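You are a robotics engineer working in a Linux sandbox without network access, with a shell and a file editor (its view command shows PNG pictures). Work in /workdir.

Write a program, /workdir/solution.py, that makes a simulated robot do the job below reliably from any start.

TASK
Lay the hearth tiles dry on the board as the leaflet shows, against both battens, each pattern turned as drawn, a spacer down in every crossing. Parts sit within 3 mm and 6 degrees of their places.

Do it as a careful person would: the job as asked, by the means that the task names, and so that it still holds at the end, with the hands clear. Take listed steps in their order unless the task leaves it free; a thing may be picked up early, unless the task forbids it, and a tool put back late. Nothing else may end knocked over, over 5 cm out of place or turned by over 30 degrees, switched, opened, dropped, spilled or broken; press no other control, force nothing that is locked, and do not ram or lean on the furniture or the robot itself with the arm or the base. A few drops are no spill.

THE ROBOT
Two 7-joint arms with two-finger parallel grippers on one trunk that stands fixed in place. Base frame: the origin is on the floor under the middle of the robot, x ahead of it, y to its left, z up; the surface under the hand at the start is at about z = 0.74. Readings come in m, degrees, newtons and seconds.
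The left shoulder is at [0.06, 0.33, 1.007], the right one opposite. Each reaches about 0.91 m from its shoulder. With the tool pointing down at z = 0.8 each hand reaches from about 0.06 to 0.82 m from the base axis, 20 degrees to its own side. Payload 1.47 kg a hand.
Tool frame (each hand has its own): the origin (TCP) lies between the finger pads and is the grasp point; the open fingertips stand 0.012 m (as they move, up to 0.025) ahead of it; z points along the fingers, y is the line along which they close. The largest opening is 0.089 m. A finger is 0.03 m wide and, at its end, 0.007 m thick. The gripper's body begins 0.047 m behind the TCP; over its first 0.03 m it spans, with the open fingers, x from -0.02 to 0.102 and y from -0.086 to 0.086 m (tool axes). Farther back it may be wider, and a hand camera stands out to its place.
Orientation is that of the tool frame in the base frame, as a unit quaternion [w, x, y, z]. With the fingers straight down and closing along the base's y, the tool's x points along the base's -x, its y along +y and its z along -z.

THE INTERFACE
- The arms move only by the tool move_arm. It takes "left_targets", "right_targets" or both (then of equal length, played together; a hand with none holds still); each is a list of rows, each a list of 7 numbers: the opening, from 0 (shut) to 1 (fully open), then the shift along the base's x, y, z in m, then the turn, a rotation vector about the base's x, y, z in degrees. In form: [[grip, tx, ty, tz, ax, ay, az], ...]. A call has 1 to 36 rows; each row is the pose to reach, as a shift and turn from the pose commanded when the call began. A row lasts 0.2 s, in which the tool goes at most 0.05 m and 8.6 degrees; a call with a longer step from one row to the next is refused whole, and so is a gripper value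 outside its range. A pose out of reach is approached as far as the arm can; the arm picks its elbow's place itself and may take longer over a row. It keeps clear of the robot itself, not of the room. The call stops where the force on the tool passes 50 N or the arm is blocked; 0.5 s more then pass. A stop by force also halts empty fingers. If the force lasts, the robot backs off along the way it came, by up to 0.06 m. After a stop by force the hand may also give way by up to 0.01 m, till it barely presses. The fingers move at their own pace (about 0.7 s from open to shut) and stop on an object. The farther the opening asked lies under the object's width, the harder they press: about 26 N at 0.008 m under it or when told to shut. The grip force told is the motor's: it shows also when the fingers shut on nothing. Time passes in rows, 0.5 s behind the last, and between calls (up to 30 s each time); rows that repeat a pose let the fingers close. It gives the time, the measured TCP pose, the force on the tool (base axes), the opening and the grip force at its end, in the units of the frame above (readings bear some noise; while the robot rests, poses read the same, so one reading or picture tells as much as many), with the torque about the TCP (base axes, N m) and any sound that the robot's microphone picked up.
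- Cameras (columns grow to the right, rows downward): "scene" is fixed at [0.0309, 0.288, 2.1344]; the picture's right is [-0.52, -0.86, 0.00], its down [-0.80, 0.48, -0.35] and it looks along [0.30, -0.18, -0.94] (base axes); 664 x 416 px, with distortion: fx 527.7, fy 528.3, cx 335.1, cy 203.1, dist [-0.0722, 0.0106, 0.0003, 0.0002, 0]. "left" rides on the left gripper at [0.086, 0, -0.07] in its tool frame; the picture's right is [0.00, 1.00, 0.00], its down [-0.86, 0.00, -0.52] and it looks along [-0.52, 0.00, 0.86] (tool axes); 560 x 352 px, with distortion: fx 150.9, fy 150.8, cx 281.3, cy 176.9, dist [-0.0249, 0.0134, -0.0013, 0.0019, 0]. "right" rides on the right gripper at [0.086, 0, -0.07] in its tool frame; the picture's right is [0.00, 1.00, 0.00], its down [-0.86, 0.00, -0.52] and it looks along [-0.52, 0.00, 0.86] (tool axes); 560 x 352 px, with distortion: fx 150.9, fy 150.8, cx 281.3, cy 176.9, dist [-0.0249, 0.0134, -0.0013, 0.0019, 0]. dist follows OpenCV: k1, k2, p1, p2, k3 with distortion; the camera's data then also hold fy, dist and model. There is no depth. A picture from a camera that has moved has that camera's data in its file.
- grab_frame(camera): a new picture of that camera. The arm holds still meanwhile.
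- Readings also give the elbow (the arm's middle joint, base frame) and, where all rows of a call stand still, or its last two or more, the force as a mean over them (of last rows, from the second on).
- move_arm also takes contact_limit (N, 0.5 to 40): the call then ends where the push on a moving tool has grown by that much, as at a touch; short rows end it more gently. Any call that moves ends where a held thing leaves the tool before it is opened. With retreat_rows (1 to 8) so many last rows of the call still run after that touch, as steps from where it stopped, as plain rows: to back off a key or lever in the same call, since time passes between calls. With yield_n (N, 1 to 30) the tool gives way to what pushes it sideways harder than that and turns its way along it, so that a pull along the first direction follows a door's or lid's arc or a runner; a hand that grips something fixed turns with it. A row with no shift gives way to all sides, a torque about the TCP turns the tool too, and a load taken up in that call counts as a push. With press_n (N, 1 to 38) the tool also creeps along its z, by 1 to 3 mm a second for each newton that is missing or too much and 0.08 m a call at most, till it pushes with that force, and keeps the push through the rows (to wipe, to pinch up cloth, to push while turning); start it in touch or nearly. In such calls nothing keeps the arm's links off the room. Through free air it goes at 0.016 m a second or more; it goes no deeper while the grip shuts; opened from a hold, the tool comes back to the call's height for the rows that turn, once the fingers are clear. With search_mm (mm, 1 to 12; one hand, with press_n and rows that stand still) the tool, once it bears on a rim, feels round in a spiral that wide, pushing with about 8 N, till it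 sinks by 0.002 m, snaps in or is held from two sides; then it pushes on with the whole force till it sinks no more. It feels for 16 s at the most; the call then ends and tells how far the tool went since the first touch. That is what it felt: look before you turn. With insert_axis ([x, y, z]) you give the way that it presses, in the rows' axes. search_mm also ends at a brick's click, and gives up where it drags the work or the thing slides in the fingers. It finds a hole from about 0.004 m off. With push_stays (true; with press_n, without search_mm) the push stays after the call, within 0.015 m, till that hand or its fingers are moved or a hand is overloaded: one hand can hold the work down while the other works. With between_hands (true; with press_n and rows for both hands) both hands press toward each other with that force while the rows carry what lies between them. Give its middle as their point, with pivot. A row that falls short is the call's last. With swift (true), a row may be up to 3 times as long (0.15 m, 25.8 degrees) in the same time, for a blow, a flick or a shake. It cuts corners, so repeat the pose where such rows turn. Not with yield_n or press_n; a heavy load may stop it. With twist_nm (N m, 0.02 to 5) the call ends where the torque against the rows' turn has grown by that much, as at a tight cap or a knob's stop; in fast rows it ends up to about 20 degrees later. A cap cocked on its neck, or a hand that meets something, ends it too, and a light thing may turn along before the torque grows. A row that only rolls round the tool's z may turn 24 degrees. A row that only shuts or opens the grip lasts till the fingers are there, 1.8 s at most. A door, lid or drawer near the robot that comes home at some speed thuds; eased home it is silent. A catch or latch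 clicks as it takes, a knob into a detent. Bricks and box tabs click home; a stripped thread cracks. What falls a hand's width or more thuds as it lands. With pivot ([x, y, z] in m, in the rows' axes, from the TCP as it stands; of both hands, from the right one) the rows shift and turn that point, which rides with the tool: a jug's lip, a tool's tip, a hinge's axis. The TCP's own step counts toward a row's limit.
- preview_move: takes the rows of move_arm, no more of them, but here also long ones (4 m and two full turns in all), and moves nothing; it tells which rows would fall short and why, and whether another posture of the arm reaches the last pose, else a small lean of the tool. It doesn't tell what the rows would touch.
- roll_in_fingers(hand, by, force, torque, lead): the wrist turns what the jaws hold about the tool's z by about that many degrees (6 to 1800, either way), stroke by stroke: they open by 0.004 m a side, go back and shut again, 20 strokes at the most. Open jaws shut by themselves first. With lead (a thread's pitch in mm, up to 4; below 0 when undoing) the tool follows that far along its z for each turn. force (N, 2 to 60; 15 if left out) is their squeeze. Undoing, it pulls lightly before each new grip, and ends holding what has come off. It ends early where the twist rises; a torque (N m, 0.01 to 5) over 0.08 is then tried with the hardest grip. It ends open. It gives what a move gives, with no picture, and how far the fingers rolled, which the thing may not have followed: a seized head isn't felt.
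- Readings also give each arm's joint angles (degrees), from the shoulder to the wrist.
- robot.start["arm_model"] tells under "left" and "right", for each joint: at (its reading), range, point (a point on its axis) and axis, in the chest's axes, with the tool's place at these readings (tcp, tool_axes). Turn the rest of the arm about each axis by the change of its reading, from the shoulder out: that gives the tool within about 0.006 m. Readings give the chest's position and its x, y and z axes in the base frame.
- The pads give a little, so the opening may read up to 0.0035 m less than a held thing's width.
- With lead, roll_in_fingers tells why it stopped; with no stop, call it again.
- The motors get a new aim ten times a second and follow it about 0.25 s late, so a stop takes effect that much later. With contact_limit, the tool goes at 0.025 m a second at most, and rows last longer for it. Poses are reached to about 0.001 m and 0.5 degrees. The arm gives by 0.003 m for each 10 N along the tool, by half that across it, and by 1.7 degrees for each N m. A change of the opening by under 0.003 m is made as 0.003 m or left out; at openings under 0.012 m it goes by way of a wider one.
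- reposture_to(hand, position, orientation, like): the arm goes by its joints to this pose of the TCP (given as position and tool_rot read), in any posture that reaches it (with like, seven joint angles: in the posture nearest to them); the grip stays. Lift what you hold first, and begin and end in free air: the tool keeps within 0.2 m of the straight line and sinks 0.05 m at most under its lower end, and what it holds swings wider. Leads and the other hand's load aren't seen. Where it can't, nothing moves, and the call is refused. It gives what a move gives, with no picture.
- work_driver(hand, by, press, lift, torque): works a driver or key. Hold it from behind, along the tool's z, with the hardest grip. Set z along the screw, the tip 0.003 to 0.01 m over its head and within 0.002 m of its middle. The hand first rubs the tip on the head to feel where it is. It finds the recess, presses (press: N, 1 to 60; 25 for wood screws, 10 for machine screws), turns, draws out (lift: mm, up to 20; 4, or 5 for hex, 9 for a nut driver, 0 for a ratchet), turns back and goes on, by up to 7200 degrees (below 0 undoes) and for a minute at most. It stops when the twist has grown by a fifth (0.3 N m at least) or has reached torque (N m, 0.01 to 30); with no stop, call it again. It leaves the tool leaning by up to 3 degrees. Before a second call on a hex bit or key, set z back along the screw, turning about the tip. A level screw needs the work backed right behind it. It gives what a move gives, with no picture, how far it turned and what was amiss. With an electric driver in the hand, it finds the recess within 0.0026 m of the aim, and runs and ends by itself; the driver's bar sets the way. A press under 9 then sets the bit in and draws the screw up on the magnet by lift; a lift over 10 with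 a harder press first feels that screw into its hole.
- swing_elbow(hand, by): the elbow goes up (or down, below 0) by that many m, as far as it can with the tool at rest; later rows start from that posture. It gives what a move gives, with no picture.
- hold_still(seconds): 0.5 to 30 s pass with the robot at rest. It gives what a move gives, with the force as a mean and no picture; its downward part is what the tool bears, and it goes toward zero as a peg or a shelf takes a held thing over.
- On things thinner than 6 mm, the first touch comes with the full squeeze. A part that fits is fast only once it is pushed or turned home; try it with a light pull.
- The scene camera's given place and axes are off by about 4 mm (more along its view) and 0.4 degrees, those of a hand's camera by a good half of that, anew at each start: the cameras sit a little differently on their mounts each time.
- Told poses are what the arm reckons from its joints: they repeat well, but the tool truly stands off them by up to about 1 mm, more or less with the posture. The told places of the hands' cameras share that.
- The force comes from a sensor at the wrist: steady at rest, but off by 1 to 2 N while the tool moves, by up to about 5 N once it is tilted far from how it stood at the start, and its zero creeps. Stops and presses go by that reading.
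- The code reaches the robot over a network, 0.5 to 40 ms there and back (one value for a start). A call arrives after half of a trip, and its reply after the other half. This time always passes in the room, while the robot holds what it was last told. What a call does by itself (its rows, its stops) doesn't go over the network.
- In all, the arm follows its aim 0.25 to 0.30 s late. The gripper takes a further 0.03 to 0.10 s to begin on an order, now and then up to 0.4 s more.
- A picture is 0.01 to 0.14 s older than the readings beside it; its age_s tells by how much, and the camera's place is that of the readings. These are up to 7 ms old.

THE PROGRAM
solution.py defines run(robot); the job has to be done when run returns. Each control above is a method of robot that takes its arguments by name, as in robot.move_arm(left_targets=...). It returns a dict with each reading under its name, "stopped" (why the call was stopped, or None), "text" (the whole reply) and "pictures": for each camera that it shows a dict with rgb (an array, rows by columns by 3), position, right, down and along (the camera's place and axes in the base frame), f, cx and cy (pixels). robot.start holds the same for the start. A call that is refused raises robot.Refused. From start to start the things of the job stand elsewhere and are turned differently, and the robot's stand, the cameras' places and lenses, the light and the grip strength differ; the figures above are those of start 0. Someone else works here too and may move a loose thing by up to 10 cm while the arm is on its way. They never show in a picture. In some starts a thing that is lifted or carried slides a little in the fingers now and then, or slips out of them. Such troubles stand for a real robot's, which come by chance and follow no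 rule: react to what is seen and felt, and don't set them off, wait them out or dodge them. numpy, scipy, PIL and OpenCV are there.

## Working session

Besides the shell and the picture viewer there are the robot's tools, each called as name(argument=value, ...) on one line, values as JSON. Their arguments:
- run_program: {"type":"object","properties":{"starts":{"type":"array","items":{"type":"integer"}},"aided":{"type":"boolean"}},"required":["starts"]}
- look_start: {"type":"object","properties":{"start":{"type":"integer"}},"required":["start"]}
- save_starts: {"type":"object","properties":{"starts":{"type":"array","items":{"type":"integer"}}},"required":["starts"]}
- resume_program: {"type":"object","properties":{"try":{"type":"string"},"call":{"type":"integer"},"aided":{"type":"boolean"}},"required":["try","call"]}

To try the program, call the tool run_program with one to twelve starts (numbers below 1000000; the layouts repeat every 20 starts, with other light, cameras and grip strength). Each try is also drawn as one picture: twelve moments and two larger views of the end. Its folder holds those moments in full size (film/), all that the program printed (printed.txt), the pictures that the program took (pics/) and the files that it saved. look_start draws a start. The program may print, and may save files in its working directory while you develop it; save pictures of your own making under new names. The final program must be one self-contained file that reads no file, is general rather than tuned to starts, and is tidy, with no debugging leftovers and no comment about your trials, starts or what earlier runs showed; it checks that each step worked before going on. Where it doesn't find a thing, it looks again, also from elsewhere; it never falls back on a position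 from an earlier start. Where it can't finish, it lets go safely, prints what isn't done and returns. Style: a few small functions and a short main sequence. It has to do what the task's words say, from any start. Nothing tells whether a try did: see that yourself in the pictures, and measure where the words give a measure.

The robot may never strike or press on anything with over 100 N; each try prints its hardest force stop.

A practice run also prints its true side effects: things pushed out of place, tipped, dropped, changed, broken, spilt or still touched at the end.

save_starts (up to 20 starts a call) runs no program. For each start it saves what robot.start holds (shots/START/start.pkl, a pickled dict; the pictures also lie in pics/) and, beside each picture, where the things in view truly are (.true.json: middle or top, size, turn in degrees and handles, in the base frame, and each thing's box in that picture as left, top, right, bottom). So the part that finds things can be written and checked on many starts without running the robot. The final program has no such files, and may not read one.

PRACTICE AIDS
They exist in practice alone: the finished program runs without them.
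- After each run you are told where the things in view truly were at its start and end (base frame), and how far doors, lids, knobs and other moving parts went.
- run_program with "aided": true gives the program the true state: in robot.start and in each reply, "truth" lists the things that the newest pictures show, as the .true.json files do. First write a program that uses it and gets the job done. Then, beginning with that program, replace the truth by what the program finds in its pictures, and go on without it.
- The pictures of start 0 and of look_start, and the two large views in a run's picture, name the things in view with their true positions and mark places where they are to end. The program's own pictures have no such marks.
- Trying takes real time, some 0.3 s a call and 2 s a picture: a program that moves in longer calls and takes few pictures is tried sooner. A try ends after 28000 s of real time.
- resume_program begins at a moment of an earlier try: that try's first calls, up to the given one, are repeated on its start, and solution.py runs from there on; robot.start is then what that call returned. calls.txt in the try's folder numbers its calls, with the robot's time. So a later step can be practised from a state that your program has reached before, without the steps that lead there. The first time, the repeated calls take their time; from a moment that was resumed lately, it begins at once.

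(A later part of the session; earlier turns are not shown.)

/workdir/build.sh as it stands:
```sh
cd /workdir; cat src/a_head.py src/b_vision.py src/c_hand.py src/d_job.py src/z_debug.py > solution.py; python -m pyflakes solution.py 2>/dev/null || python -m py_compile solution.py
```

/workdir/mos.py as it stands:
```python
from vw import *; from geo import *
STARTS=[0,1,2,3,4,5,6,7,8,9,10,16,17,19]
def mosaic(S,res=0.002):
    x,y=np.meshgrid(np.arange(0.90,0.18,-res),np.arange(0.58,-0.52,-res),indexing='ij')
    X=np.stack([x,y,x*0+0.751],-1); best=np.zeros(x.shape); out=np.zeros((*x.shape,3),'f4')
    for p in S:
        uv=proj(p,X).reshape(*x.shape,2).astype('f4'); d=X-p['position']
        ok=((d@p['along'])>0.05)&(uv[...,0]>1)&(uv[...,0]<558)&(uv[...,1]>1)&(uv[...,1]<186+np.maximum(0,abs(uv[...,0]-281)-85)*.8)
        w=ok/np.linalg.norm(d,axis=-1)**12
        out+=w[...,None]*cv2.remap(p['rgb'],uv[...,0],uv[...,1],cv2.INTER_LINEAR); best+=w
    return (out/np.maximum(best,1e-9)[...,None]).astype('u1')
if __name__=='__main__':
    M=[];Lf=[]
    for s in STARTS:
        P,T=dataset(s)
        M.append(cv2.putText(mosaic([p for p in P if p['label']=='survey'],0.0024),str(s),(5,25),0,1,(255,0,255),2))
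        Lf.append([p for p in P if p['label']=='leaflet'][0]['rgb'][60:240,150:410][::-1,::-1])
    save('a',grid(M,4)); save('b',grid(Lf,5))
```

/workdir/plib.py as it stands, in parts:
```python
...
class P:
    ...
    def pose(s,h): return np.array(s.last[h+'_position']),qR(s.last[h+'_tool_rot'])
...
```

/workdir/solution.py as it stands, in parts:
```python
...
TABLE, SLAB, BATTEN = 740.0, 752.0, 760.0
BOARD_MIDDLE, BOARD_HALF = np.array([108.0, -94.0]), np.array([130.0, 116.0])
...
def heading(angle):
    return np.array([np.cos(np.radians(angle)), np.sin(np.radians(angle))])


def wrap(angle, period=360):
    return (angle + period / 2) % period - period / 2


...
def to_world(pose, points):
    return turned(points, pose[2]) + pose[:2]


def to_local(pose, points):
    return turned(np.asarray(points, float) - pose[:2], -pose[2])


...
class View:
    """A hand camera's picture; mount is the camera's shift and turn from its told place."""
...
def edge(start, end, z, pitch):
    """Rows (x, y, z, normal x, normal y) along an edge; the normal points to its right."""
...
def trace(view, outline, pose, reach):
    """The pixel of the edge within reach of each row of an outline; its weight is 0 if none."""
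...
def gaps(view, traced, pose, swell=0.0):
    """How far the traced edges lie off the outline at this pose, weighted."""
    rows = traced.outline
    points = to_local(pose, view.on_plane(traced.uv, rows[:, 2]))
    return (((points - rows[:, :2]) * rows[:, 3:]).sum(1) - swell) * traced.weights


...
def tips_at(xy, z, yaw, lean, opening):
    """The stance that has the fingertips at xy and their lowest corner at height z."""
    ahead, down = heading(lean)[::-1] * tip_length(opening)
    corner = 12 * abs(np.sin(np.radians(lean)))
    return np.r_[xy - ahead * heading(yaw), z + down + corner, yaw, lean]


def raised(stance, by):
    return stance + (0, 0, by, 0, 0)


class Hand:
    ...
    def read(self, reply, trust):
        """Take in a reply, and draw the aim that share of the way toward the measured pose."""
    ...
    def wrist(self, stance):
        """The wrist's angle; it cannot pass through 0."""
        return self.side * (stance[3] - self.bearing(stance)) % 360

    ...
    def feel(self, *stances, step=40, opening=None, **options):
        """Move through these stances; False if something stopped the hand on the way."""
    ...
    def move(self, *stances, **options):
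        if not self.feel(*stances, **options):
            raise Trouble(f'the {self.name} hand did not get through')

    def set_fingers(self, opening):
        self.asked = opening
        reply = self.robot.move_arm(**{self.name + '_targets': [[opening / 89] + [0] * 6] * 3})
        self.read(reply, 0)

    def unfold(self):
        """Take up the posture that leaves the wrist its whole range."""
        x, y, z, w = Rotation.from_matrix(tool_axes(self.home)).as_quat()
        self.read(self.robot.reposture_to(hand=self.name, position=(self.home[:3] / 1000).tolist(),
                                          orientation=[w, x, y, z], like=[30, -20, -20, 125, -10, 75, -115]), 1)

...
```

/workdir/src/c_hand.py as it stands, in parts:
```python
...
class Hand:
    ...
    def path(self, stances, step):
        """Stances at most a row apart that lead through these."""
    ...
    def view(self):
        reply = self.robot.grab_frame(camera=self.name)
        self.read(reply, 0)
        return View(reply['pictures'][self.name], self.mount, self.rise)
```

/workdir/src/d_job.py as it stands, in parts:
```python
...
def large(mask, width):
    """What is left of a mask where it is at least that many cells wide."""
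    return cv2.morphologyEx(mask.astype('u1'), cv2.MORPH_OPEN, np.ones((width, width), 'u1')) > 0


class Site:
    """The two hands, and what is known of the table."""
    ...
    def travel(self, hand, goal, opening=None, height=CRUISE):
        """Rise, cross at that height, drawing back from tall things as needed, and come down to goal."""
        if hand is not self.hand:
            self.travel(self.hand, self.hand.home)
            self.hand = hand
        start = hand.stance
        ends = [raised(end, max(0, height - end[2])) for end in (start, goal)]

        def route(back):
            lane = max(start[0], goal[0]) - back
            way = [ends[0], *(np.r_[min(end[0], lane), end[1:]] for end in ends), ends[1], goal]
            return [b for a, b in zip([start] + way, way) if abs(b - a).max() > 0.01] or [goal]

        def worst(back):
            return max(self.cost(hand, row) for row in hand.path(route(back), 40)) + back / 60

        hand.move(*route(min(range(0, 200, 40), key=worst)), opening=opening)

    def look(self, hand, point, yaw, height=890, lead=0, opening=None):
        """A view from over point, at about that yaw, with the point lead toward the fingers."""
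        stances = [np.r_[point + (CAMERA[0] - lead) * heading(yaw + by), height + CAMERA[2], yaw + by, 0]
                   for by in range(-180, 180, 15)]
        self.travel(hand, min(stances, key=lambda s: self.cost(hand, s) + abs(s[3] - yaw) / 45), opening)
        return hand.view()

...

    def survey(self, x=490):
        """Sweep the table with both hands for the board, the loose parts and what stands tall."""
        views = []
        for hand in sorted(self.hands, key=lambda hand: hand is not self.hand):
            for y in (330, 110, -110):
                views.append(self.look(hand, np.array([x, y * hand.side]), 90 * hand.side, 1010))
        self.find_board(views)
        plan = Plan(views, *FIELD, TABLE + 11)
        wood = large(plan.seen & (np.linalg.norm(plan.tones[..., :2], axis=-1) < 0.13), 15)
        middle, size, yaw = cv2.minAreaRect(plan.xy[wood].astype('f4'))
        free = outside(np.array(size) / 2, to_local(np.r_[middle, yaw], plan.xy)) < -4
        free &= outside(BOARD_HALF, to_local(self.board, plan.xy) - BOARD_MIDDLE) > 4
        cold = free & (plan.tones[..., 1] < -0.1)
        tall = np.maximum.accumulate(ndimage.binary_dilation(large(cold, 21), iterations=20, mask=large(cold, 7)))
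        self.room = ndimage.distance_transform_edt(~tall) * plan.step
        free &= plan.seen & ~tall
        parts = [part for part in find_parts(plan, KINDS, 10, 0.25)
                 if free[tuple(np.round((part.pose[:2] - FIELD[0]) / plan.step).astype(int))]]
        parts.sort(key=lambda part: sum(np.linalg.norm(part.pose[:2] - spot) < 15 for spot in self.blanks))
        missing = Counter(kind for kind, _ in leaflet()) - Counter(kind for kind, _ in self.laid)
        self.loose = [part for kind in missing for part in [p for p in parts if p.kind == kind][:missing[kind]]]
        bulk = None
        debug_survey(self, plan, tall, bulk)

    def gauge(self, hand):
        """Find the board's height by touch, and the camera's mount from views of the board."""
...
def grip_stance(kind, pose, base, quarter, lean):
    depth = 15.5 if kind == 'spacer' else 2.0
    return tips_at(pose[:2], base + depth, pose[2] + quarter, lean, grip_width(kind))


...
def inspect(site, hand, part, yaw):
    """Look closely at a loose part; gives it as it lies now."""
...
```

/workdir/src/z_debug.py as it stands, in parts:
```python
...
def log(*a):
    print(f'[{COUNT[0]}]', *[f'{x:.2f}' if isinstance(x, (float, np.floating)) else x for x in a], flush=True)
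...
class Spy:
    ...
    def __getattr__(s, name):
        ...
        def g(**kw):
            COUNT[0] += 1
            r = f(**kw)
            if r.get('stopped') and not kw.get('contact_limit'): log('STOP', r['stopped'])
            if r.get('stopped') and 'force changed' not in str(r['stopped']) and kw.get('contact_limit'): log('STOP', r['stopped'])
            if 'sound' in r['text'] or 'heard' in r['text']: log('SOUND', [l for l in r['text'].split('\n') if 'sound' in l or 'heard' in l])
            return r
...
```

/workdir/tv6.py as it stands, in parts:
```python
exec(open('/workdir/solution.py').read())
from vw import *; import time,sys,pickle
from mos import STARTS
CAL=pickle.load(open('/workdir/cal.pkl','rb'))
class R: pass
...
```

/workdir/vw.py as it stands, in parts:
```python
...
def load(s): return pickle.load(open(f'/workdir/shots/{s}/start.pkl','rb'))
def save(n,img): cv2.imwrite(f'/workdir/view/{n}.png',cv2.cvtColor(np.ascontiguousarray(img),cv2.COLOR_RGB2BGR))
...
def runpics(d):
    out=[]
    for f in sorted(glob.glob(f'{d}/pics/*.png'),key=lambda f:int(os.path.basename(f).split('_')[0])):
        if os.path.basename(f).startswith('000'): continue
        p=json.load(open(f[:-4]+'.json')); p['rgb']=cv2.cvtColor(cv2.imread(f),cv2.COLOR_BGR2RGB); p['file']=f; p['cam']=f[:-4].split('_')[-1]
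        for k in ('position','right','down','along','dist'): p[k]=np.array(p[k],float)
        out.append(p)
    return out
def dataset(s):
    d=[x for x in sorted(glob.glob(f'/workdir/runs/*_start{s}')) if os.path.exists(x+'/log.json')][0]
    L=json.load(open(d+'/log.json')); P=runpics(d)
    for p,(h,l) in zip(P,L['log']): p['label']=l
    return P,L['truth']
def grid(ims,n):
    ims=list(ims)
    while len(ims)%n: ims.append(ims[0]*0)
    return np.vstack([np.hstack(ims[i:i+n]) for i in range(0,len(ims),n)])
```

View /workdir/view/a.png

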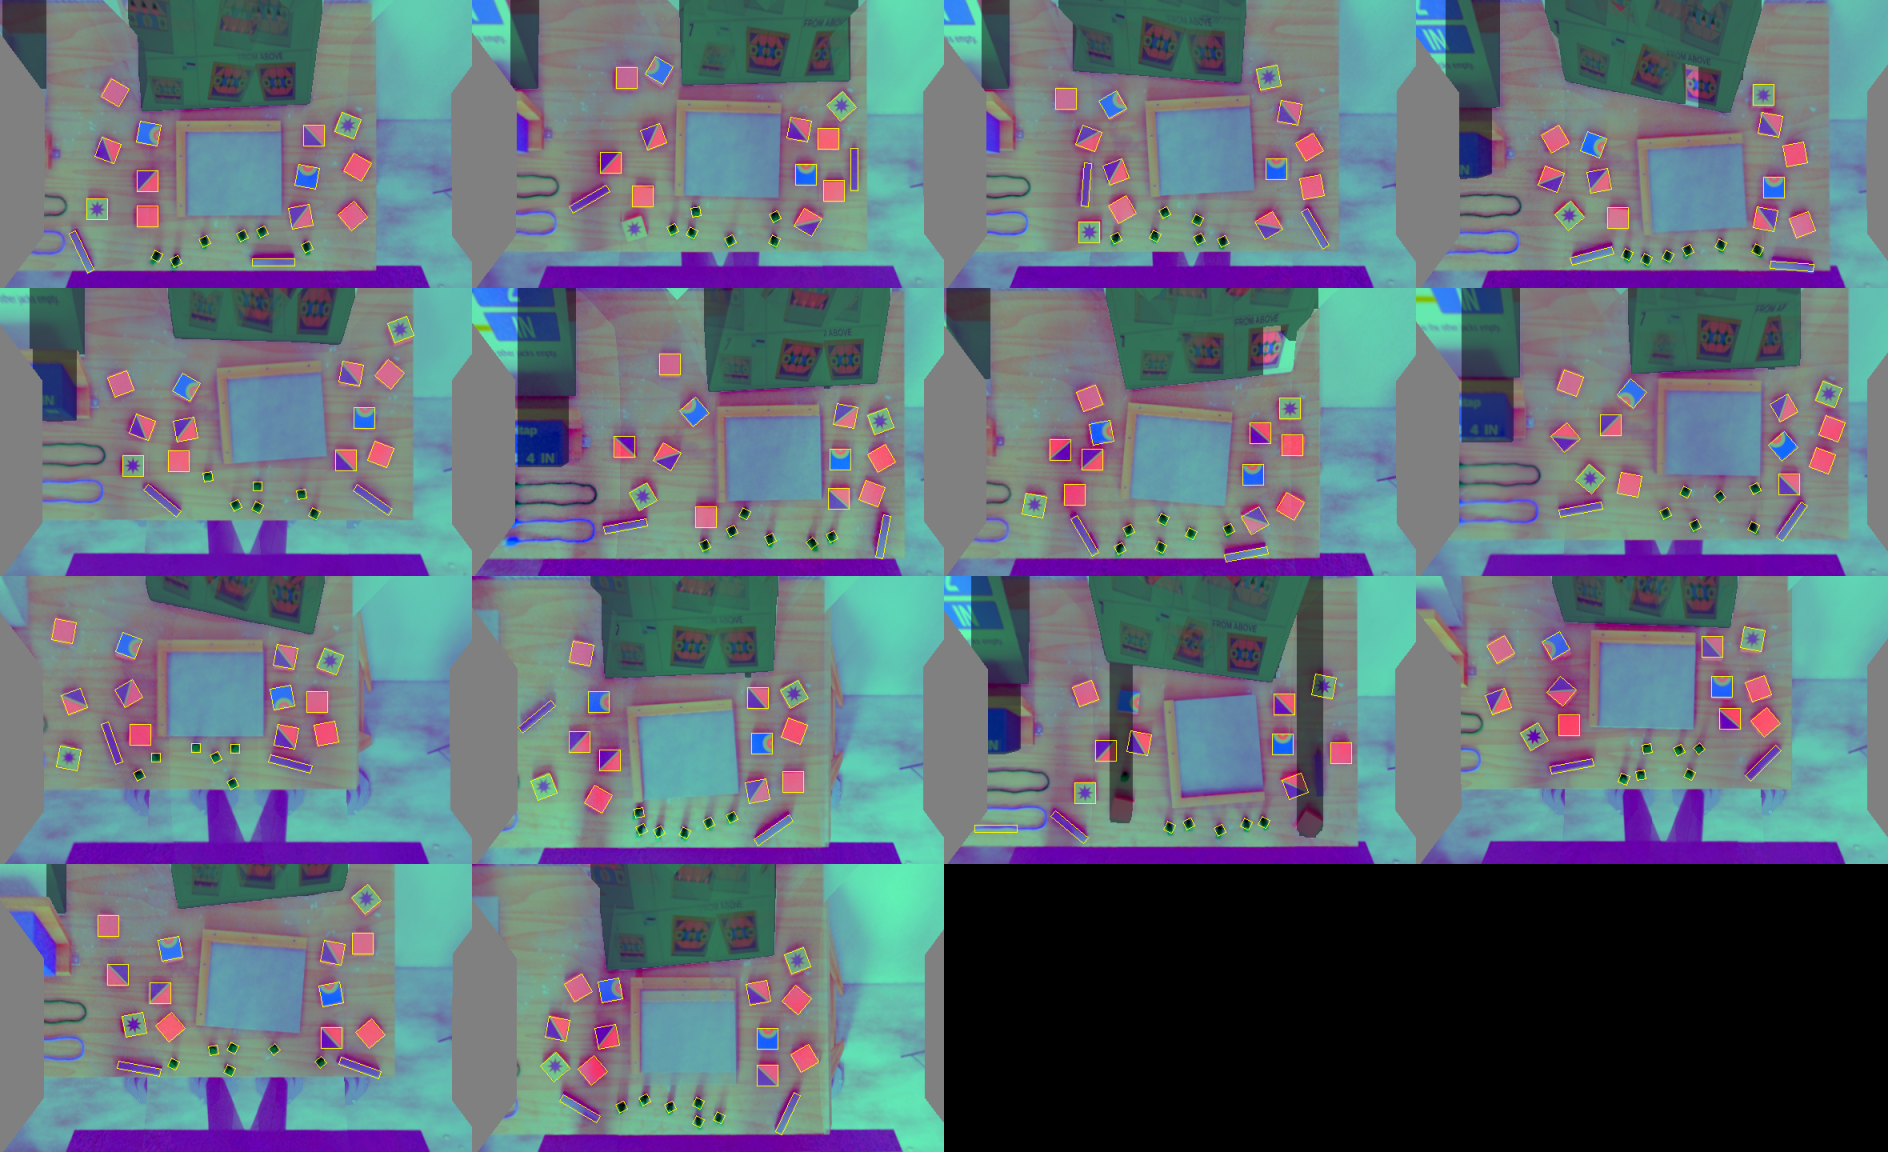

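```bash
cd /workdir && python - <<'EOF'
s=open('src/d_job.py').read()
s=s.replace('''        cold = free & (plan.tones[..., 1] < -0.1)
        tall = np.maximum.accumulate(ndimage.binary_dilation(large(cold, 21), iterations=20, mask=large(cold, 7)))
''','''        blobs = ndimage.label(large(free & (plan.tones[..., 1] < -0.1), 5))[0]
        tall = np.maximum.accumulate((blobs > 0) & (np.bincount(blobs.ravel())[blobs] * plan.step ** 2 > 6500))
''')
s=s.replace('''    def survey(self, x=490):''','''    def survey(self):''')
s=s.replace('''        views = []
        for hand in sorted(self.hands, key=lambda hand: hand is not self.hand):
            for y in (330, 110, -110):
                views.append(self.look(hand, np.array([x, y * hand.side]), 90 * hand.side, 1010))
''','''        xs = [490] if self.board is None else to_world(self.board, BOARD_MIDDLE)[0] + np.array([-140, 30])
        spots = [(x, y) for y, order in ((330, 1), (70, -1)) for x in xs[::order]]
        views = [self.look(hand, np.array([x, y * hand.side]), 90 * hand.side, 1030)
                 for hand in sorted(self.hands, key=lambda hand: hand is not self.hand) for x, y in spots]
''')
open('src/d_job.py','w').write(s)
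EOF
sh build.sh
```

```text
(no output)
```

run_program(starts=[0])

```text
start 0: the program crashed; ended at 6 s after 4 calls; force stops 0; side effects: none; picture: runs/009_start0/film.png
truly, at the start (base frame, m): tile layout board middle [0.478, 0.046, 0.75], turned -90.0 degrees; black and red corner tile middle [0.523, 0.35, 0.745], turned -25.0 degrees; plain red tile middle [0.355, 0.251, 0.745], turned 1.0 degrees; plain red tile middle [0.357, -0.262, 0.745], turned 128.0 degrees; black and red corner tile middle [0.358, -0.132, 0.745], turned -82.0 degrees; beige star tile middle [0.586, -0.25, 0.745], turned -114.0 degrees; blue half rosette tile middle [0.566, 0.249, 0.745], turned -100.0 degrees; blue half rosette tile middle [0.458, -0.148, 0.745], turned -5.0 degrees; beige star tile middle [0.376, 0.376, 0.745], turned -93.0 degrees; black and red corner tile middle [0.446, 0.252, 0.745], turned -88.0 degrees; plain red tile middle [0.67, 0.333, 0.745], turned -31.0 degrees; plain red tile middle [0.482, -0.274, 0.745], turned -117.0 degrees; black and red corner tile middle [0.56, -0.167, 0.745], turned -2.0 degrees; green tile spacer middle [0.257, 0.23, 0.753], turned -125.0 degrees; green tile spacer middle [0.245, 0.181, 0.753], turned 20.0 degrees; green tile spacer middle [0.294, 0.109, 0.753], turned 68.0 degrees
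truly, at the end (base frame, m): tile layout board middle [0.478, 0.046, 0.75], turned -90.0 degrees; black and red corner tile middle [0.523, 0.35, 0.745], turned -25.0 degrees; plain red tile middle [0.355, 0.251, 0.745], turned 1.0 degrees; plain red tile middle [0.357, -0.262, 0.745], turned 128.0 degrees; black and red corner tile middle [0.358, -0.132, 0.745], turned -82.0 degrees; beige star tile middle [0.586, -0.25, 0.745], turned -114.0 degrees; blue half rosette tile middle [0.566, 0.249, 0.745], turned -100.0 degrees; blue half rosette tile middle [0.458, -0.148, 0.745], turned -5.0 degrees; beige star tile middle [0.376, 0.376, 0.745], turned -93.0 degrees; black and red corner tile middle [0.446, 0.252, 0.745], turned -88.0 degrees; plain red tile middle [0.67, 0.333, 0.745], turned -31.0 degrees; plain red tile middle [0.482, -0.274, 0.745], turned -117.0 degrees; black and red corner tile middle [0.56, -0.167, 0.745], turned -2.0 degrees; green tile spacer middle [0.257, 0.23, 0.753], turned -125.0 degrees; green tile spacer middle [0.245, 0.181, 0.753], turned 20.0 degrees; green tile spacer middle [0.294, 0.109, 0.753], turned 68.0 degrees
Traceback (most recent call last):
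  File "solution.py", line 872, in run
    _run(Spy(robot))
    ~~~~^^^^^^^^^^^^
  File "solution.py", line 817, in run
    site.survey()
    ~~~~~~~~~~~^^
  File "solution.py", line 554, in survey
    views = [self.look(hand, np.array([x, y * hand.side]), 90 * hand.side, 1030)
             ~~~~~~~~~^^^^^^^^^^^^^^^^^^^^^^^^^^^^^^^^^^^^^^^^^^^^^^^^^^^^^^^^^^
  File "solution.py", line 539, in look
    return hand.view()
           ~~~~~~~~~^^
  File "solution.py", line 451, in view
    self.read(reply, 0)
    ~~~~~~~~~^^^^^^^^^^
  File "solution.py", line 368, in read
    w, x, y, z = reply[self.name + '_tool_rot']
                 ~~~~~^^^^^^^^^^^^^^^^^^^^^^^^^
KeyError: 'right_tool_rot'
```

```bash
cd /workdir && python - <<'EOF'
s=open('src/c_hand.py').read()
s=s.replace('''        reply = self.robot.grab_frame(camera=self.name)
        self.read(reply, 0)
        return View(reply['pictures'][self.name], self.mount, self.rise)''','''        return View(self.robot.grab_frame(camera=self.name)['pictures'][self.name], self.mount, self.rise)''')
open('src/c_hand.py','w').write(s)
EOF
sh build.sh; wc -l solution.py
```

```text
870 solution.py
```

run_program(starts=[0])

```text
start 0: the program ran to its end; ended at 231 s after 128 calls; force stops 1, the hardest at 50 N; side effects: hearth tile11 is still touched; picture: runs/010_start0/film.png
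truly, at the start (base frame, m): tile layout board middle [0.478, 0.046, 0.75], turned -90.0 degrees; black and red corner tile middle [0.523, 0.35, 0.745], turned -25.0 degrees; plain red tile middle [0.355, 0.251, 0.745], turned 1.0 degrees; plain red tile middle [0.357, -0.262, 0.745], turned 128.0 degrees; black and red corner tile middle [0.358, -0.132, 0.745], turned -82.0 degrees; beige star tile middle [0.586, -0.25, 0.745], turned -114.0 degrees; blue half rosette tile middle [0.566, 0.249, 0.745], turned -100.0 degrees; blue half rosette tile middle [0.458, -0.148, 0.745], turned -5.0 degrees; beige star tile middle [0.376, 0.376, 0.745], turned -93.0 degrees; black and red corner tile middle [0.446, 0.252, 0.745], turned -88.0 degrees; plain red tile middle [0.67, 0.333, 0.745], turned -31.0 degrees; plain red tile middle [0.482, -0.274, 0.745], turned -117.0 degrees; black and red corner tile middle [0.56, -0.167, 0.745], turned -2.0 degrees; green tile spacer middle [0.257, 0.23, 0.753], turned -125.0 degrees; green tile spacer middle [0.245, 0.181, 0.753], turned 20.0 degrees; green tile spacer middle [0.294, 0.109, 0.753], turned 68.0 degrees
truly, at the end (base frame, m): tile layout board middle [0.478, 0.046, 0.75], turned -90.0 degrees; black and red corner tile middle [0.523, 0.35, 0.745], turned -25.0 degrees; plain red tile middle [0.355, 0.251, 0.745], turned 1.0 degrees; plain red tile middle [0.357, -0.262, 0.745], turned 128.0 degrees; black and red corner tile middle [0.358, -0.132, 0.745], turned -82.0 degrees; beige star tile middle [0.586, -0.25, 0.745], turned -114.0 degrees; blue half rosette tile middle [0.566, 0.249, 0.745], turned -100.0 degrees; blue half rosette tile middle [0.458, -0.148, 0.745], turned -5.0 degrees; beige star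 tile middle [0.376, 0.376, 0.745], turned -93.0 degrees; black and red corner tile middle [0.528, 0.126, 0.758], turned -91.0 degrees; plain red tile middle [0.67, 0.333, 0.745], turned -31.0 degrees; plain red tile middle [0.482, -0.274, 0.745], turned -117.0 degrees; black and red corner tile middle [0.857, -0.356, 0.778], turned -88.0 degrees; green tile spacer middle [0.257, 0.23, 0.753], turned -125.0 degrees; green tile spacer middle [0.245, 0.181, 0.753], turned 20.0 degrees; green tile spacer middle [0.294, 0.109, 0.753], turned 68.0 degrees
e tool got
[27] gauge left 0.10 [ 0.85 -1.04  2.13  0.01 -0.18 -0.56] [570.89 153.88 269.97] 0.71
[27] TROUBLE the views of the board disagree
[31] STOP stopped in row 19 (left hand): the force on the tool changed by as much as was asked; the commanded pose now lies on the row's line, as far along as the tool got
[43] gauge left -0.10 [ 1.22 -1.04  2.11  0.   -0.08 -0.64] [571.08 153.59 269.81] 0.94
[48] STOP stopped in row 19 (right hand): the force on the tool changed by as much as was asked; the commanded pose now lies on the row's line, as far along as the tool got
[60] gauge right 0.60 [-0.52  0.08 -0.96  0.09 -0.16  0.44] [569.38 154.7  270.8 ] 0.86
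[77] survey [570. 156. 270.] {'corner': 4, 'red': 4, 'star': 2, 'blue': 2, 'strip': 2, 'spacer': 6}
[77] corner [ 26. -26.   0.]
[80]   inspect corner [445.53 251.88 271.79] [-0.47  1.88  1.79] 0.75
[80]   pick left 1.61 [445.53 251.88 765.3  271.79   0.  ] [530.  122.  777.3 270.    0. ]
[83]   grip 52.10 [-0.03 -0.18 -0.1 ]
[85]   pic held
[86] STOP stopped in row 19 (left hand): the force on the tool changed by as much as was asked; the commanded pose now lies on the row's line, as far along as the tool got
[86]   down True [0.5 0.2 0.8] 52.10
[89]   board left [ 2.11  0.95 -0.19] 1.00
[89]   seen [  0.63 -17.31   0.23] 0.75
[94] STOP stopped in row 5 (left hand): the force on the tool changed by as much as was asked; the commanded pose now lies on the row's line, as far along as the tool got
[98]   board left [-0.39  0.04  0.02] 1.00
[98]   PUSH left corner 0 0 0 False [ 26. -26.] finger 0.93 part [  1.23 -16.95  -0.28] 0.68
[100]   board left [ 0.   -0.24  0.03] 1.00
[100]   seen [  1.24 -17.04  -0.42] 0.75
[102] STOP stopped in row 7 (left hand): the force on the tool changed by as much as was asked; the commanded pose now lies on the row's line, as far along as the tool got
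[102] TROUBLE the left hand did not get through
[103]   pic trouble
[121] survey [ 898. -320.  270.] {'corner': 3, 'red': 4, 'star': 2, 'blue': 2, 'strip': 2, 'spacer': 6}
[123]   inspect corner [ 559.32 -167.54   -1.35] [-0.68 -1.54 -1.35] 0.93
[123]   pick right 66.09 [ 559.13 -175.5   768.    268.65  -20.  ] [ 856.03 -360.    780.    540.    -20.  ]
[126]   grip 52.10 [-0.23  0.2   0.8 ]
[127] STOP stopped in row 16 (right hand): the force on the tool passed its limit at 50 N (the readings are from after the stop); the commanded pose is now the measured one
[127] TROUBLE the right hand did not get through
[128]   pic trouble
```

```bash
cd /workdir && cut -c1-170 runs/010_start0/printed.txt | head -20; ls runs/010_start0/pics | grep png | tr '\n' ' '; sed -n 84,104p runs/010_start0/calls.txt | cut -c1-200; python -c "
from vw import *
P=runpics('runs/010_start0')
n=[int(os.path.basename(p['file']).split('_')[0]) for p in P]; print(n)
save('a',grid([p['rgb'] for p in P[-16:-10]]+[p['rgb'] for p in P[4:10]],3))
"
```

```text
[11] survey [574. 156. 270.] {'corner': 4, 'red': 4, 'star': 2, 'blue': 2, 'strip': 2, 'spacer': 6}
[15] STOP stopped in row 18 (left hand): the force on the tool changed by as much as was asked; the commanded pose now lies on the row's line, as far along as the tool go
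[27] gauge left 0.10 [ 0.85 -1.04  2.13  0.01 -0.18 -0.56] [570.89 153.88 269.97] 0.71
[27] TROUBLE the views of the board disagree
[31] STOP stopped in row 19 (left hand): the force on the tool changed by as much as was asked; the commanded pose now lies on the row's line, as far along as the tool go
[43] gauge left -0.10 [ 1.22 -1.04  2.11  0.   -0.08 -0.64] [571.08 153.59 269.81] 0.94
[48] STOP stopped in row 19 (right hand): the force on the tool changed by as much as was asked; the commanded pose now lies on the row's line, as far along as the tool g
[60] gauge right 0.60 [-0.52  0.08 -0.96  0.09 -0.16  0.44] [569.38 154.7  270.8 ] 0.86
[77] survey [570. 156. 270.] {'corner': 4, 'red': 4, 'star': 2, 'blue': 2, 'strip': 2, 'spacer': 6}
[77] corner [ 26. -26.   0.]
[80]   inspect corner [445.53 251.88 271.79] [-0.47  1.88  1.79] 0.75
[80]   pick left 1.61 [445.53 251.88 765.3  271.79   0.  ] [530.  122.  777.3 270.    0. ]
[83]   grip 52.10 [-0.03 -0.18 -0.1 ]
[85]   pic held
[86] STOP stopped in row 19 (left hand): the force on the tool changed by as much as was asked; the commanded pose now lies on the row's line, as far along as the tool go
[86]   down True [0.5 0.2 0.8] 52.10
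[89]   board left [ 2.11  0.95 -0.19] 1.00
[89]   seen [  0.63 -17.31   0.23] 0.75
[94] STOP stopped in row 5 (left hand): the force on the tool changed by as much as was asked; the commanded pose now lies on the row's line, as far along as the tool got
[98]   board left [-0.39  0.04  0.02] 1.00
000_left.png 000_right.png 000_scene.png 005_right.png 007_right.png 011_left.png 013_left.png 016_left.png 021_left.png 023_left.png 026_left.png 028_left.png 030_left.png 033_left.png 036_left.png 041_left.png 043_left.png 046_left.png 048_left.png 050_left.png 053_left.png 057_right.png 063_right.png 065_right.png 067_right.png 070_right.png 072_right.png 075_right.png 077_right.png 080_right.png 082_right.png 084_right.png 088_left.png 090_left.png 092_left.png 095_left.png 099_left.png 105_left.png 110_left.png 121_left.png 123_left.png 127_left.png 130_left.png 132_left.png 135_left.png 137_left.png 140_right.png 142_right.png 144_right.png 147_right.png 150_right.png 155_right.png 84 147.6 s move_arm
85 147.6 s grab_frame
86 151.9 s move_arm
87 153.2 s move_arm
88 155.2 s move_arm
89 155.2 s grab_frame
90 159.8 s move_arm
91 164.4 s move_arm
92 166.1 s move_arm
93 168.1 s move_arm
94 169.7 s move_arm
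95 171.0 s move_arm
96 175.6 s move_arm
97 181.1 s move_arm
98 181.1 s grab_frame
99 182.3 s move_arm
100 182.3 s grab_frame
101 184.5 s move_arm
102 186.7 s move_arm
103 186.7 s grab_frame
104 191.3 s move_arm
[5, 7, 11, 13, 16, 21, 23, 26, 28, 30, 33, 36, 41, 43, 46, 48, 50, 53, 57, 63, 65, 67, 70, 72, 75, 77, 80, 82, 84, 88, 90, 92, 95, 99, 105, 110, 121, 123, 127, 130, 132, 135, 137, 140, 142, 144, 147, 150, 155]
```

View /workdir/view/a.png

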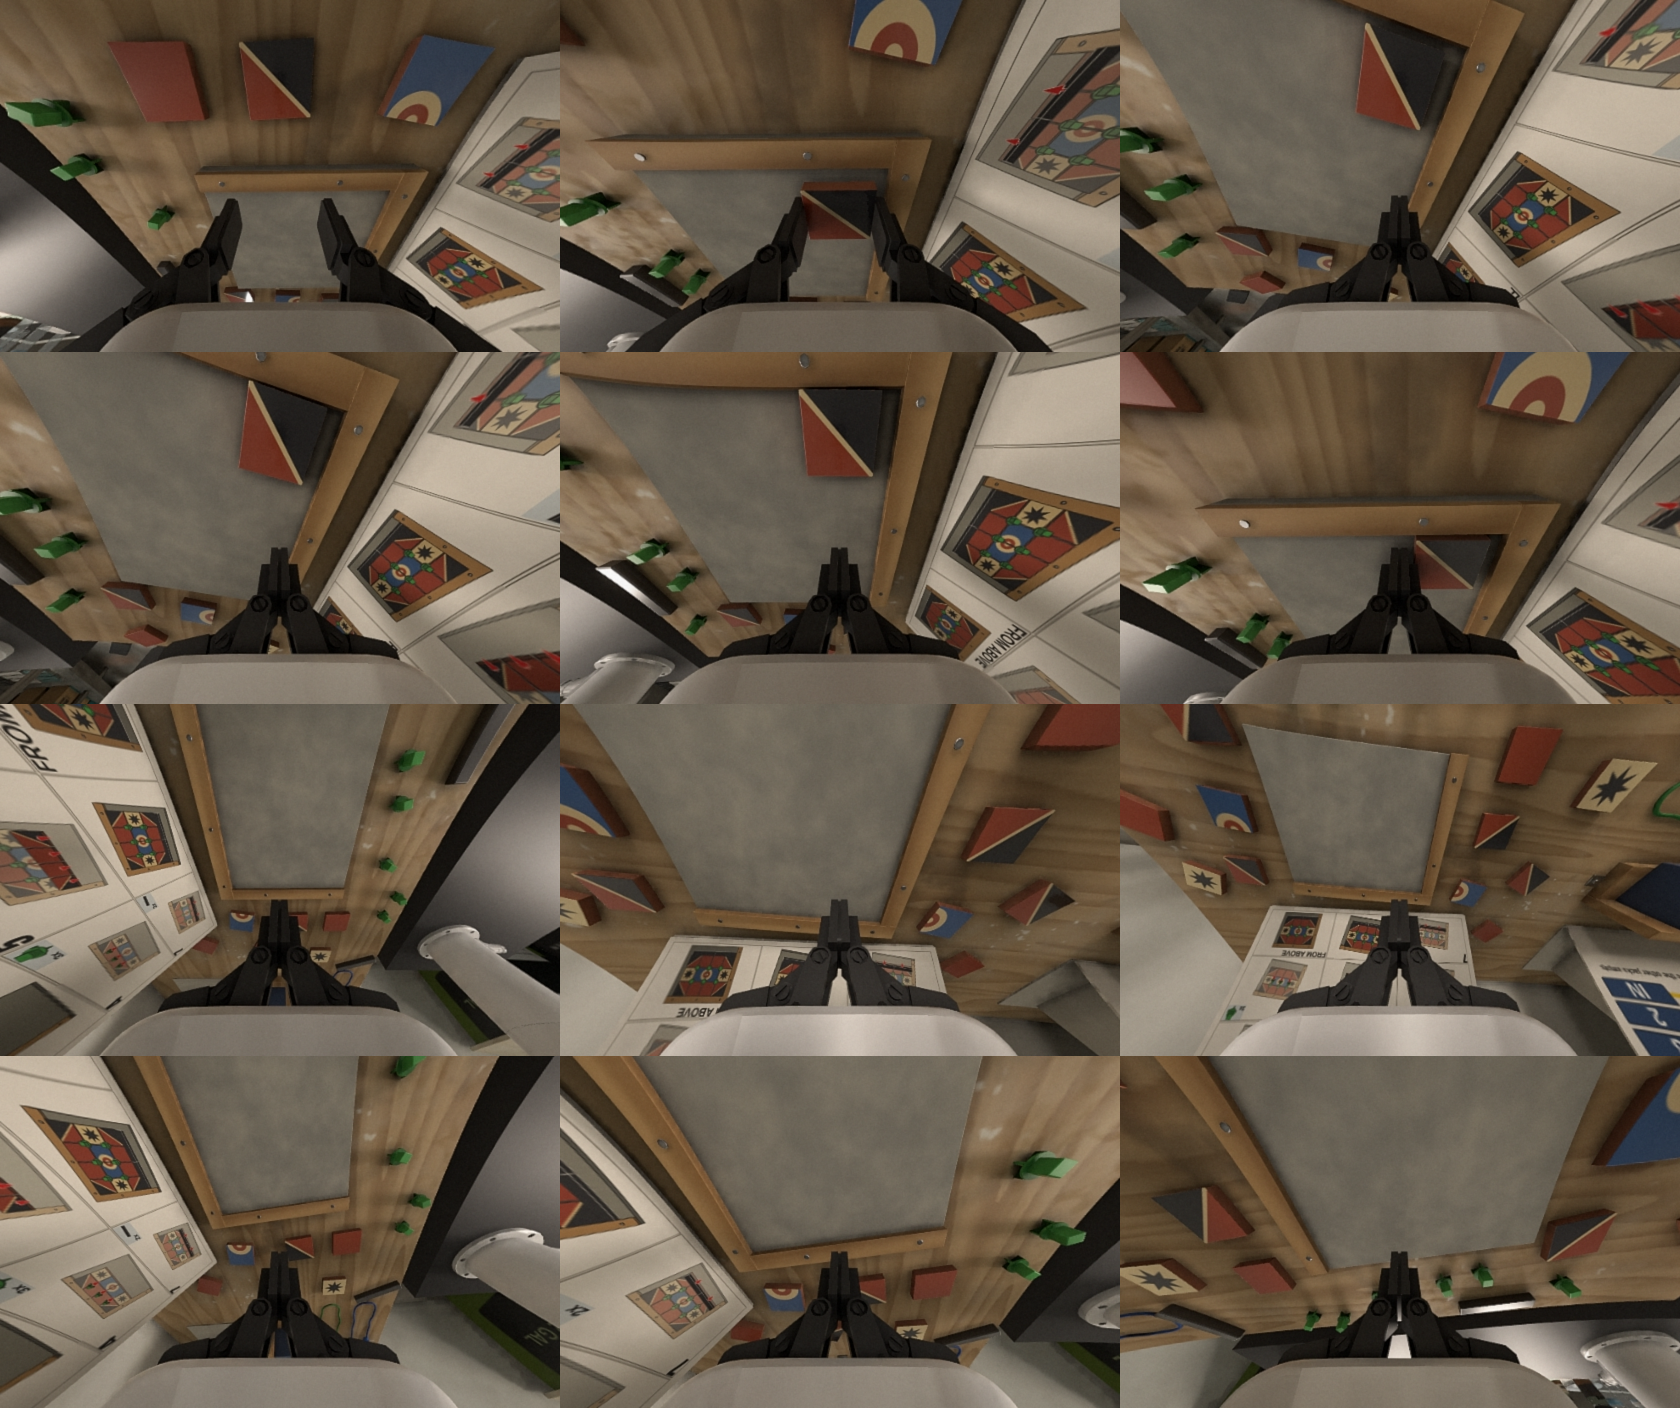

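```bash
cd /workdir && cat > tv7.py <<'EOF'
exec(open('/workdir/solution.py').read())
from vw import *; import pickle
from mos import STARTS
CAL=pickle.load(open('/workdir/cal.pkl','rb'))
span=np.arange(-6,6,0.15)
E={'long inner foot':edge((10,0),(228,0),752,8),'short inner foot':edge((0,-200),(0,-10),752,8),'long inner top':edge((10,0),(228,0),760,8),'short inner top':edge((0,-200),(0,-10),760,8),
'slab near':edge((3,-210),(235,-210),752,8),'slab right':edge((238,-207),(238,-3),752,8),'long outer':edge((235,22),(-19,22),760,8),'short outer':edge((-22,19),(-22,-207),760,8)}
import collections; R=collections.defaultdict(list)
for s in STARTS[:11]:
  P,T=dataset(s)
  for p in P:
    if p['label']!='cal': continue
    m,b=CAL[s,p['cam']]; v=View(p,m)
    for k,o in E.items():
        t=trace(v,o,b,2.4); ok=t.weights>0.6
        if ok.sum()>6: R[k].append(np.median((gaps(v,t,b)/np.maximum(t.weights,1e-6))[ok]))
for k in R: print(k,len(R[k]),np.percentile(R[k],[10,50,90]))
P=runpics('runs/010_start0')
g={int(os.path.basename(p['file']).split('_')[0]):p for p in P}
save('a',np.hstack([cv2.resize(g[127]['rgb'][160:280,230:400],None,fx=5,fy=5,interpolation=cv2.INTER_CUBIC),cv2.resize(g[123]['rgb'][15:135,210:380],None,fx=5,fy=5,interpolation=cv2.INTER_CUBIC)]))
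print(g[127]['position'])
EOF
python tv7.py
```

```text
long inner foot 111 [-0.03  0.85  1.09]
short inner foot 93 [-1.56 -0.73  0.04]
long inner top 111 [0.73 1.01 1.6 ]
short inner top 106 [-0.39 -0.14  0.11]
slab near 142 [-0.16  0.02  0.26]
long outer 109 [-0.19  0.    0.18]
slab right 91 [-0.19 -0.03  0.21]
short outer 89 [-0.29 -0.04  0.18]
[0.49 0.21 0.85]
```

View /workdir/view/a.png

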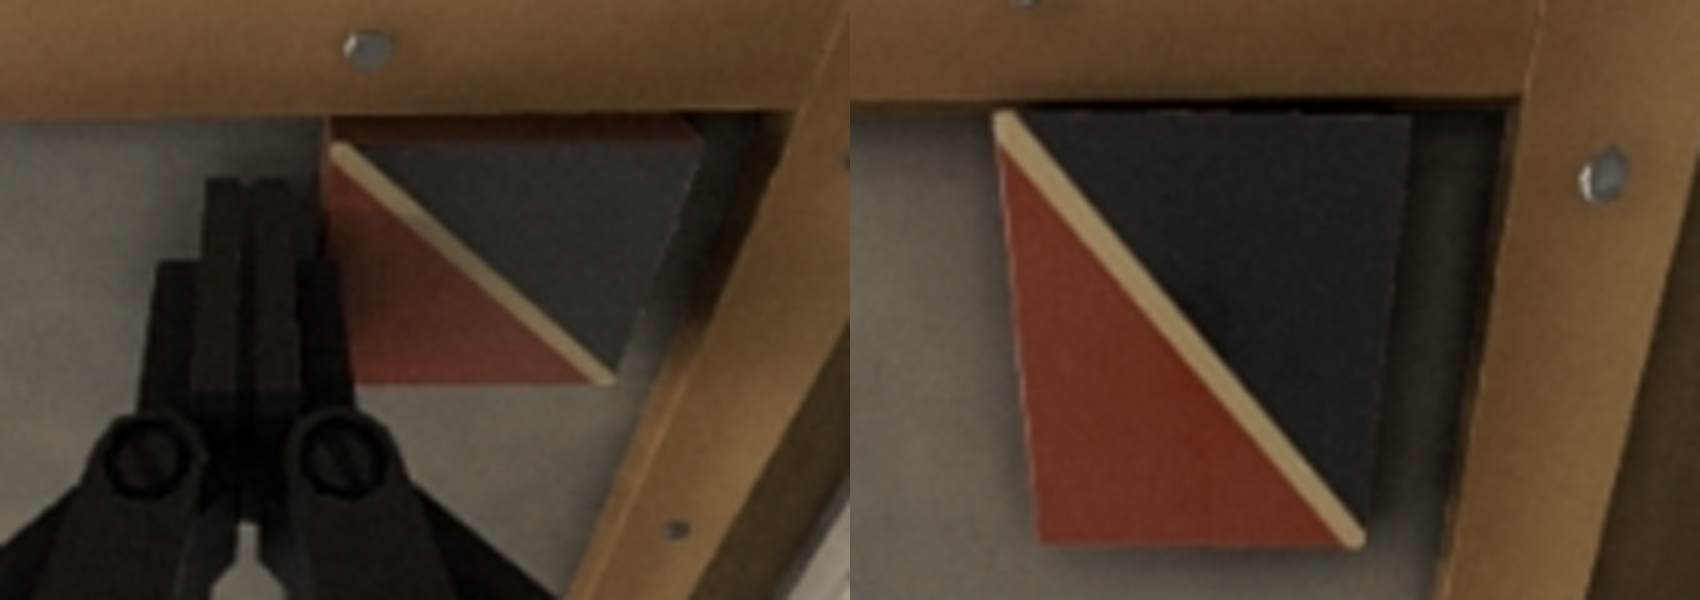

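```bash
cd /workdir && python - <<'EOF'
s=open('src/d_job.py').read()
s=s.replace('''        hand.move(*route(min(range(0, 200, 40), key=worst)), opening=opening)
''','''        way = route(min(range(0, 200, 40), key=worst))
        if start[2] < height - 1 and opening not in (None, hand.asked):
            hand.move(way.pop(0))
        hand.move(*way or [goal], opening=opening)
''')
open('src/d_job.py','w').write(s)
s=open('src/z_debug.py').read()
s=s.replace("'force changed' not in","'changed by as much' not in")
open('src/z_debug.py','w').write(s)
EOF
sh build.sh; cat >> solution.py <<'EOF'

def _run(robot):
    site = Site(robot)
    for hand in site.hands: hand.unfold()
    site.survey(); hand=site.hands[1]
    for k in range(2):
        try: site.gauge(hand); break
        except Trouble as t: log(t)
    part=min([p for p in site.loose if p.kind=='corner'],key=lambda p:np.linalg.norm(p.pose[:2]-(523,350)))
    for d in (16,14,13,12,11,10,9,8,7,6):
        part=inspect(site,hand,part,part.pose[2]+90 if hand.wrist(np.r_[part.pose[:2],0,part.pose[2]+90])<200 else part.pose[2]-90)
        yaw=min((part.pose[2]+q for q in (0,90,180,270)),key=lambda y:abs(wrap(y-65)))
        xy=part.pose[:2]+(26+d)*heading(yaw+90)
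        st=tips_at(xy,TABLE+14,yaw,0,0)
        site.travel(hand,st,0)
        hand.feel(raised(st,-18),step=0.7,contact_limit=3)
        log('probe',d,'tip above table',hand.position[2]-25-TABLE,'lateral',to_local(np.r_[part.pose[:2],yaw],hand.position[:2])[1]-26)
    for h in (1,2,3,4,5,6,8):
        part=inspect(site,hand,part,yaw)
        yaw=min((part.pose[2]+q for q in (0,90,180,270)),key=lambda y:abs(wrap(y-65)))
        sgn=1 if h%2 else -1
        n=heading(yaw+90)*sgn
        st=tips_at(part.pose[:2]+(26+18)*n,TABLE+h,yaw,0,0)
        site.travel(hand,raised(st,15),0); hand.move(st,step=3)
        ok=hand.feel(st-np.r_[n*15,0,0,0],step=1.5,contact_limit=4); at=hand.position.copy()
        hand.move(st,raised(st,20))
        part=inspect(site,hand,part,yaw)
        log('push h',h,sgn,ok,'real h',at[2]-25-TABLE,'half thickness',(at[:2]-part.pose[:2])@n-26,'yaw',wrap(part.pose[2]-yaw,90))
    part=min([p for p in site.loose if p.kind=='strip'],key=lambda p:-p.pose[1])
    part=inspect(site,hand,part,90)
    st=tips_at(part.pose[:2],TABLE+20,part.pose[2],0,0); site.travel(hand,st,0); hand.feel(raised(st,-20),step=.7,contact_limit=3); log('strip height',hand.position[2]-25-TABLE)
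    st=grip_stance('strip',part.pose,TABLE,0,0); site.travel(hand,raised(st,30),30); hand.feel(st,step=3,contact_limit=4); hand.set_fingers(8); log('strip width',hand.opening); hand.set_fingers(30)
    site.travel(hand,hand.home)
EOF
```

```text
(no output)
```

run_program(starts=[0])

```text
start 0: the program ran to its end; ended at 264 s after 150 calls; force stops 0; side effects: none; picture: runs/011_start0/film.png
truly, at the start (base frame, m): tile layout board middle [0.478, 0.046, 0.75], turned -90.0 degrees; black and red corner tile middle [0.523, 0.35, 0.745], turned -25.0 degrees; plain red tile middle [0.355, 0.251, 0.745], turned 1.0 degrees; plain red tile middle [0.357, -0.262, 0.745], turned 128.0 degrees; black and red corner tile middle [0.358, -0.132, 0.745], turned -82.0 degrees; beige star tile middle [0.586, -0.25, 0.745], turned -114.0 degrees; blue half rosette tile middle [0.566, 0.249, 0.745], turned -100.0 degrees; blue half rosette tile middle [0.458, -0.148, 0.745], turned -5.0 degrees; beige star tile middle [0.376, 0.376, 0.745], turned -93.0 degrees; black and red corner tile middle [0.446, 0.252, 0.745], turned -88.0 degrees; plain red tile middle [0.67, 0.333, 0.745], turned -31.0 degrees; plain red tile middle [0.482, -0.274, 0.745], turned -117.0 degrees; black and red corner tile middle [0.56, -0.167, 0.745], turned -2.0 degrees; green tile spacer middle [0.257, 0.23, 0.753], turned -125.0 degrees; green tile spacer middle [0.245, 0.181, 0.753], turned 20.0 degrees; green tile spacer middle [0.294, 0.109, 0.753], turned 68.0 degrees
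truly, at the end (base frame, m): tile layout board middle [0.478, 0.046, 0.75], turned -90.0 degrees; black and red corner tile middle [0.527, 0.35, 0.745], turned -28.0 degrees; plain red tile middle [0.355, 0.251, 0.745], turned 1.0 degrees; plain red tile middle [0.357, -0.262, 0.745], turned 128.0 degrees; black and red corner tile middle [0.358, -0.132, 0.745], turned -82.0 degrees; beige star tile middle [0.586, -0.25, 0.745], turned -114.0 degrees; blue half rosette tile middle [0.566, 0.249, 0.745], turned -100.0 degrees; blue half rosette tile middle [0.458, -0.148, 0.745], turned -5.0 degrees; beige star tile middle [0.376, 0.376, 0.745], turned -93.0 degrees; black and red corner tile middle [0.446, 0.252, 0.745], turned -88.0 degrees; plain red tile middle [0.67, 0.333, 0.745], turned -31.0 degrees; plain red tile middle [0.482, -0.274, 0.745], turned -117.0 degrees; black and red corner tile middle [0.56, -0.167, 0.745], turned -2.0 degrees; green tile spacer middle [0.257, 0.23, 0.753], turned -125.0 degrees; green tile spacer middle [0.245, 0.181, 0.753], turned 20.0 degrees; green tile spacer middle [0.294, 0.109, 0.753], turned 68.0 degrees
 13.64
[39]   inspect corner [522.97 350.31 335.2 ] [ 0.16 -0.03  0.15] 0.86
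[41] probe 13 tip above table -1.10 lateral 12.49
[44]   inspect corner [523.45 350.2  334.99] [ 0.48 -0.11 -0.22] 0.89
[46] probe 12 tip above table 2.10 lateral 12.26
[49]   inspect corner [523.59 350.28 335.04] [0.14 0.09 0.05] 0.86
[51] probe 11 tip above table 2.20 lateral 11.00
[54]   inspect corner [523.73 350.3  334.84] [ 0.14  0.02 -0.2 ] 0.82
[56] probe 10 tip above table 2.00 lateral 9.81
[59]   inspect corner [523.6  350.45 334.86] [-0.13  0.15  0.01] 0.82
[61] probe 9 tip above table 2.30 lateral 8.53
[64]   inspect corner [523.75 350.44 335.01] [ 0.15 -0.    0.16] 0.79
[66] probe 8 tip above table 2.10 lateral 8.12
[69]   inspect corner [524.13 350.18 335.05] [ 0.38 -0.26  0.04] 0.82
[71] probe 7 tip above table 2.30 lateral 7.28
[74]   inspect corner [523.88 350.07 334.76] [-0.25 -0.11 -0.29] 0.82
[76] probe 6 tip above table 8.90 lateral 5.89
[79]   inspect corner [524.05 350.25 334.88] [0.18 0.18 0.13] 0.82
[86]   inspect corner [532.48 345.91 333.61] [ 8.43 -4.34 -1.27] 0.93
[86] push h 1 1 True real h 0.90 half thickness 12.95 yaw -1.27
[88]   inspect corner [532.48 345.86 333.95] [ 0.   -0.05  0.33] 0.86
[95]   inspect corner [529.66 347.9  334.13] [-2.83  2.04  0.19] 0.82
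[95] push h 2 -1 True real h 2.30 half thickness 6.77 yaw 0.19
[97]   inspect corner [529.39 347.88 333.9 ] [-0.27 -0.03 -0.24] 0.86
[104]   inspect corner [532.8  346.07 333.36] [ 3.42 -1.81 -0.54] 0.86
[104] push h 3 1 True real h 3.20 half thickness 6.04 yaw -0.54
[106]   inspect corner [533.   346.37 333.07] [ 0.19  0.3  -0.29] 0.89
[113]   inspect corner [529.9  348.05 332.94] [-3.1   1.69 -0.13] 0.86
[113] push h 4 -1 True real h 4.20 half thickness 6.63 yaw -0.13
[115]   inspect corner [529.73 348.18 332.79] [-0.16  0.13 -0.16] 0.82
[122]   inspect corner [532.41 346.72 332.34] [ 2.67 -1.46 -0.45] 0.82
[122] push h 5 1 True real h 4.80 half thickness 6.33 yaw -0.45
[124]   inspect corner [532.4  346.81 332.4 ] [-0.    0.09  0.06] 0.82
[131]   inspect corner [529.16 348.64 331.7 ] [-3.24  1.83 -0.69] 0.86
[131] push h 6 -1 True real h 6.20 half thickness 6.79 yaw -0.69
[133]   inspect corner [529.32 348.72 331.77] [0.16 0.08 0.06] 0.79
[140]   inspect corner [527.2  350.01 331.76] [-2.13  1.29 -0.  ] 0.82
[140] push h 8 -1 True real h 9.10 half thickness 5.78 yaw -0.00
[142]   inspect strip [270.25 416.29  24.45] [-1.75  0.29 -0.55] 0.97
[144] strip height 13.10
[148] strip width 18.20
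```

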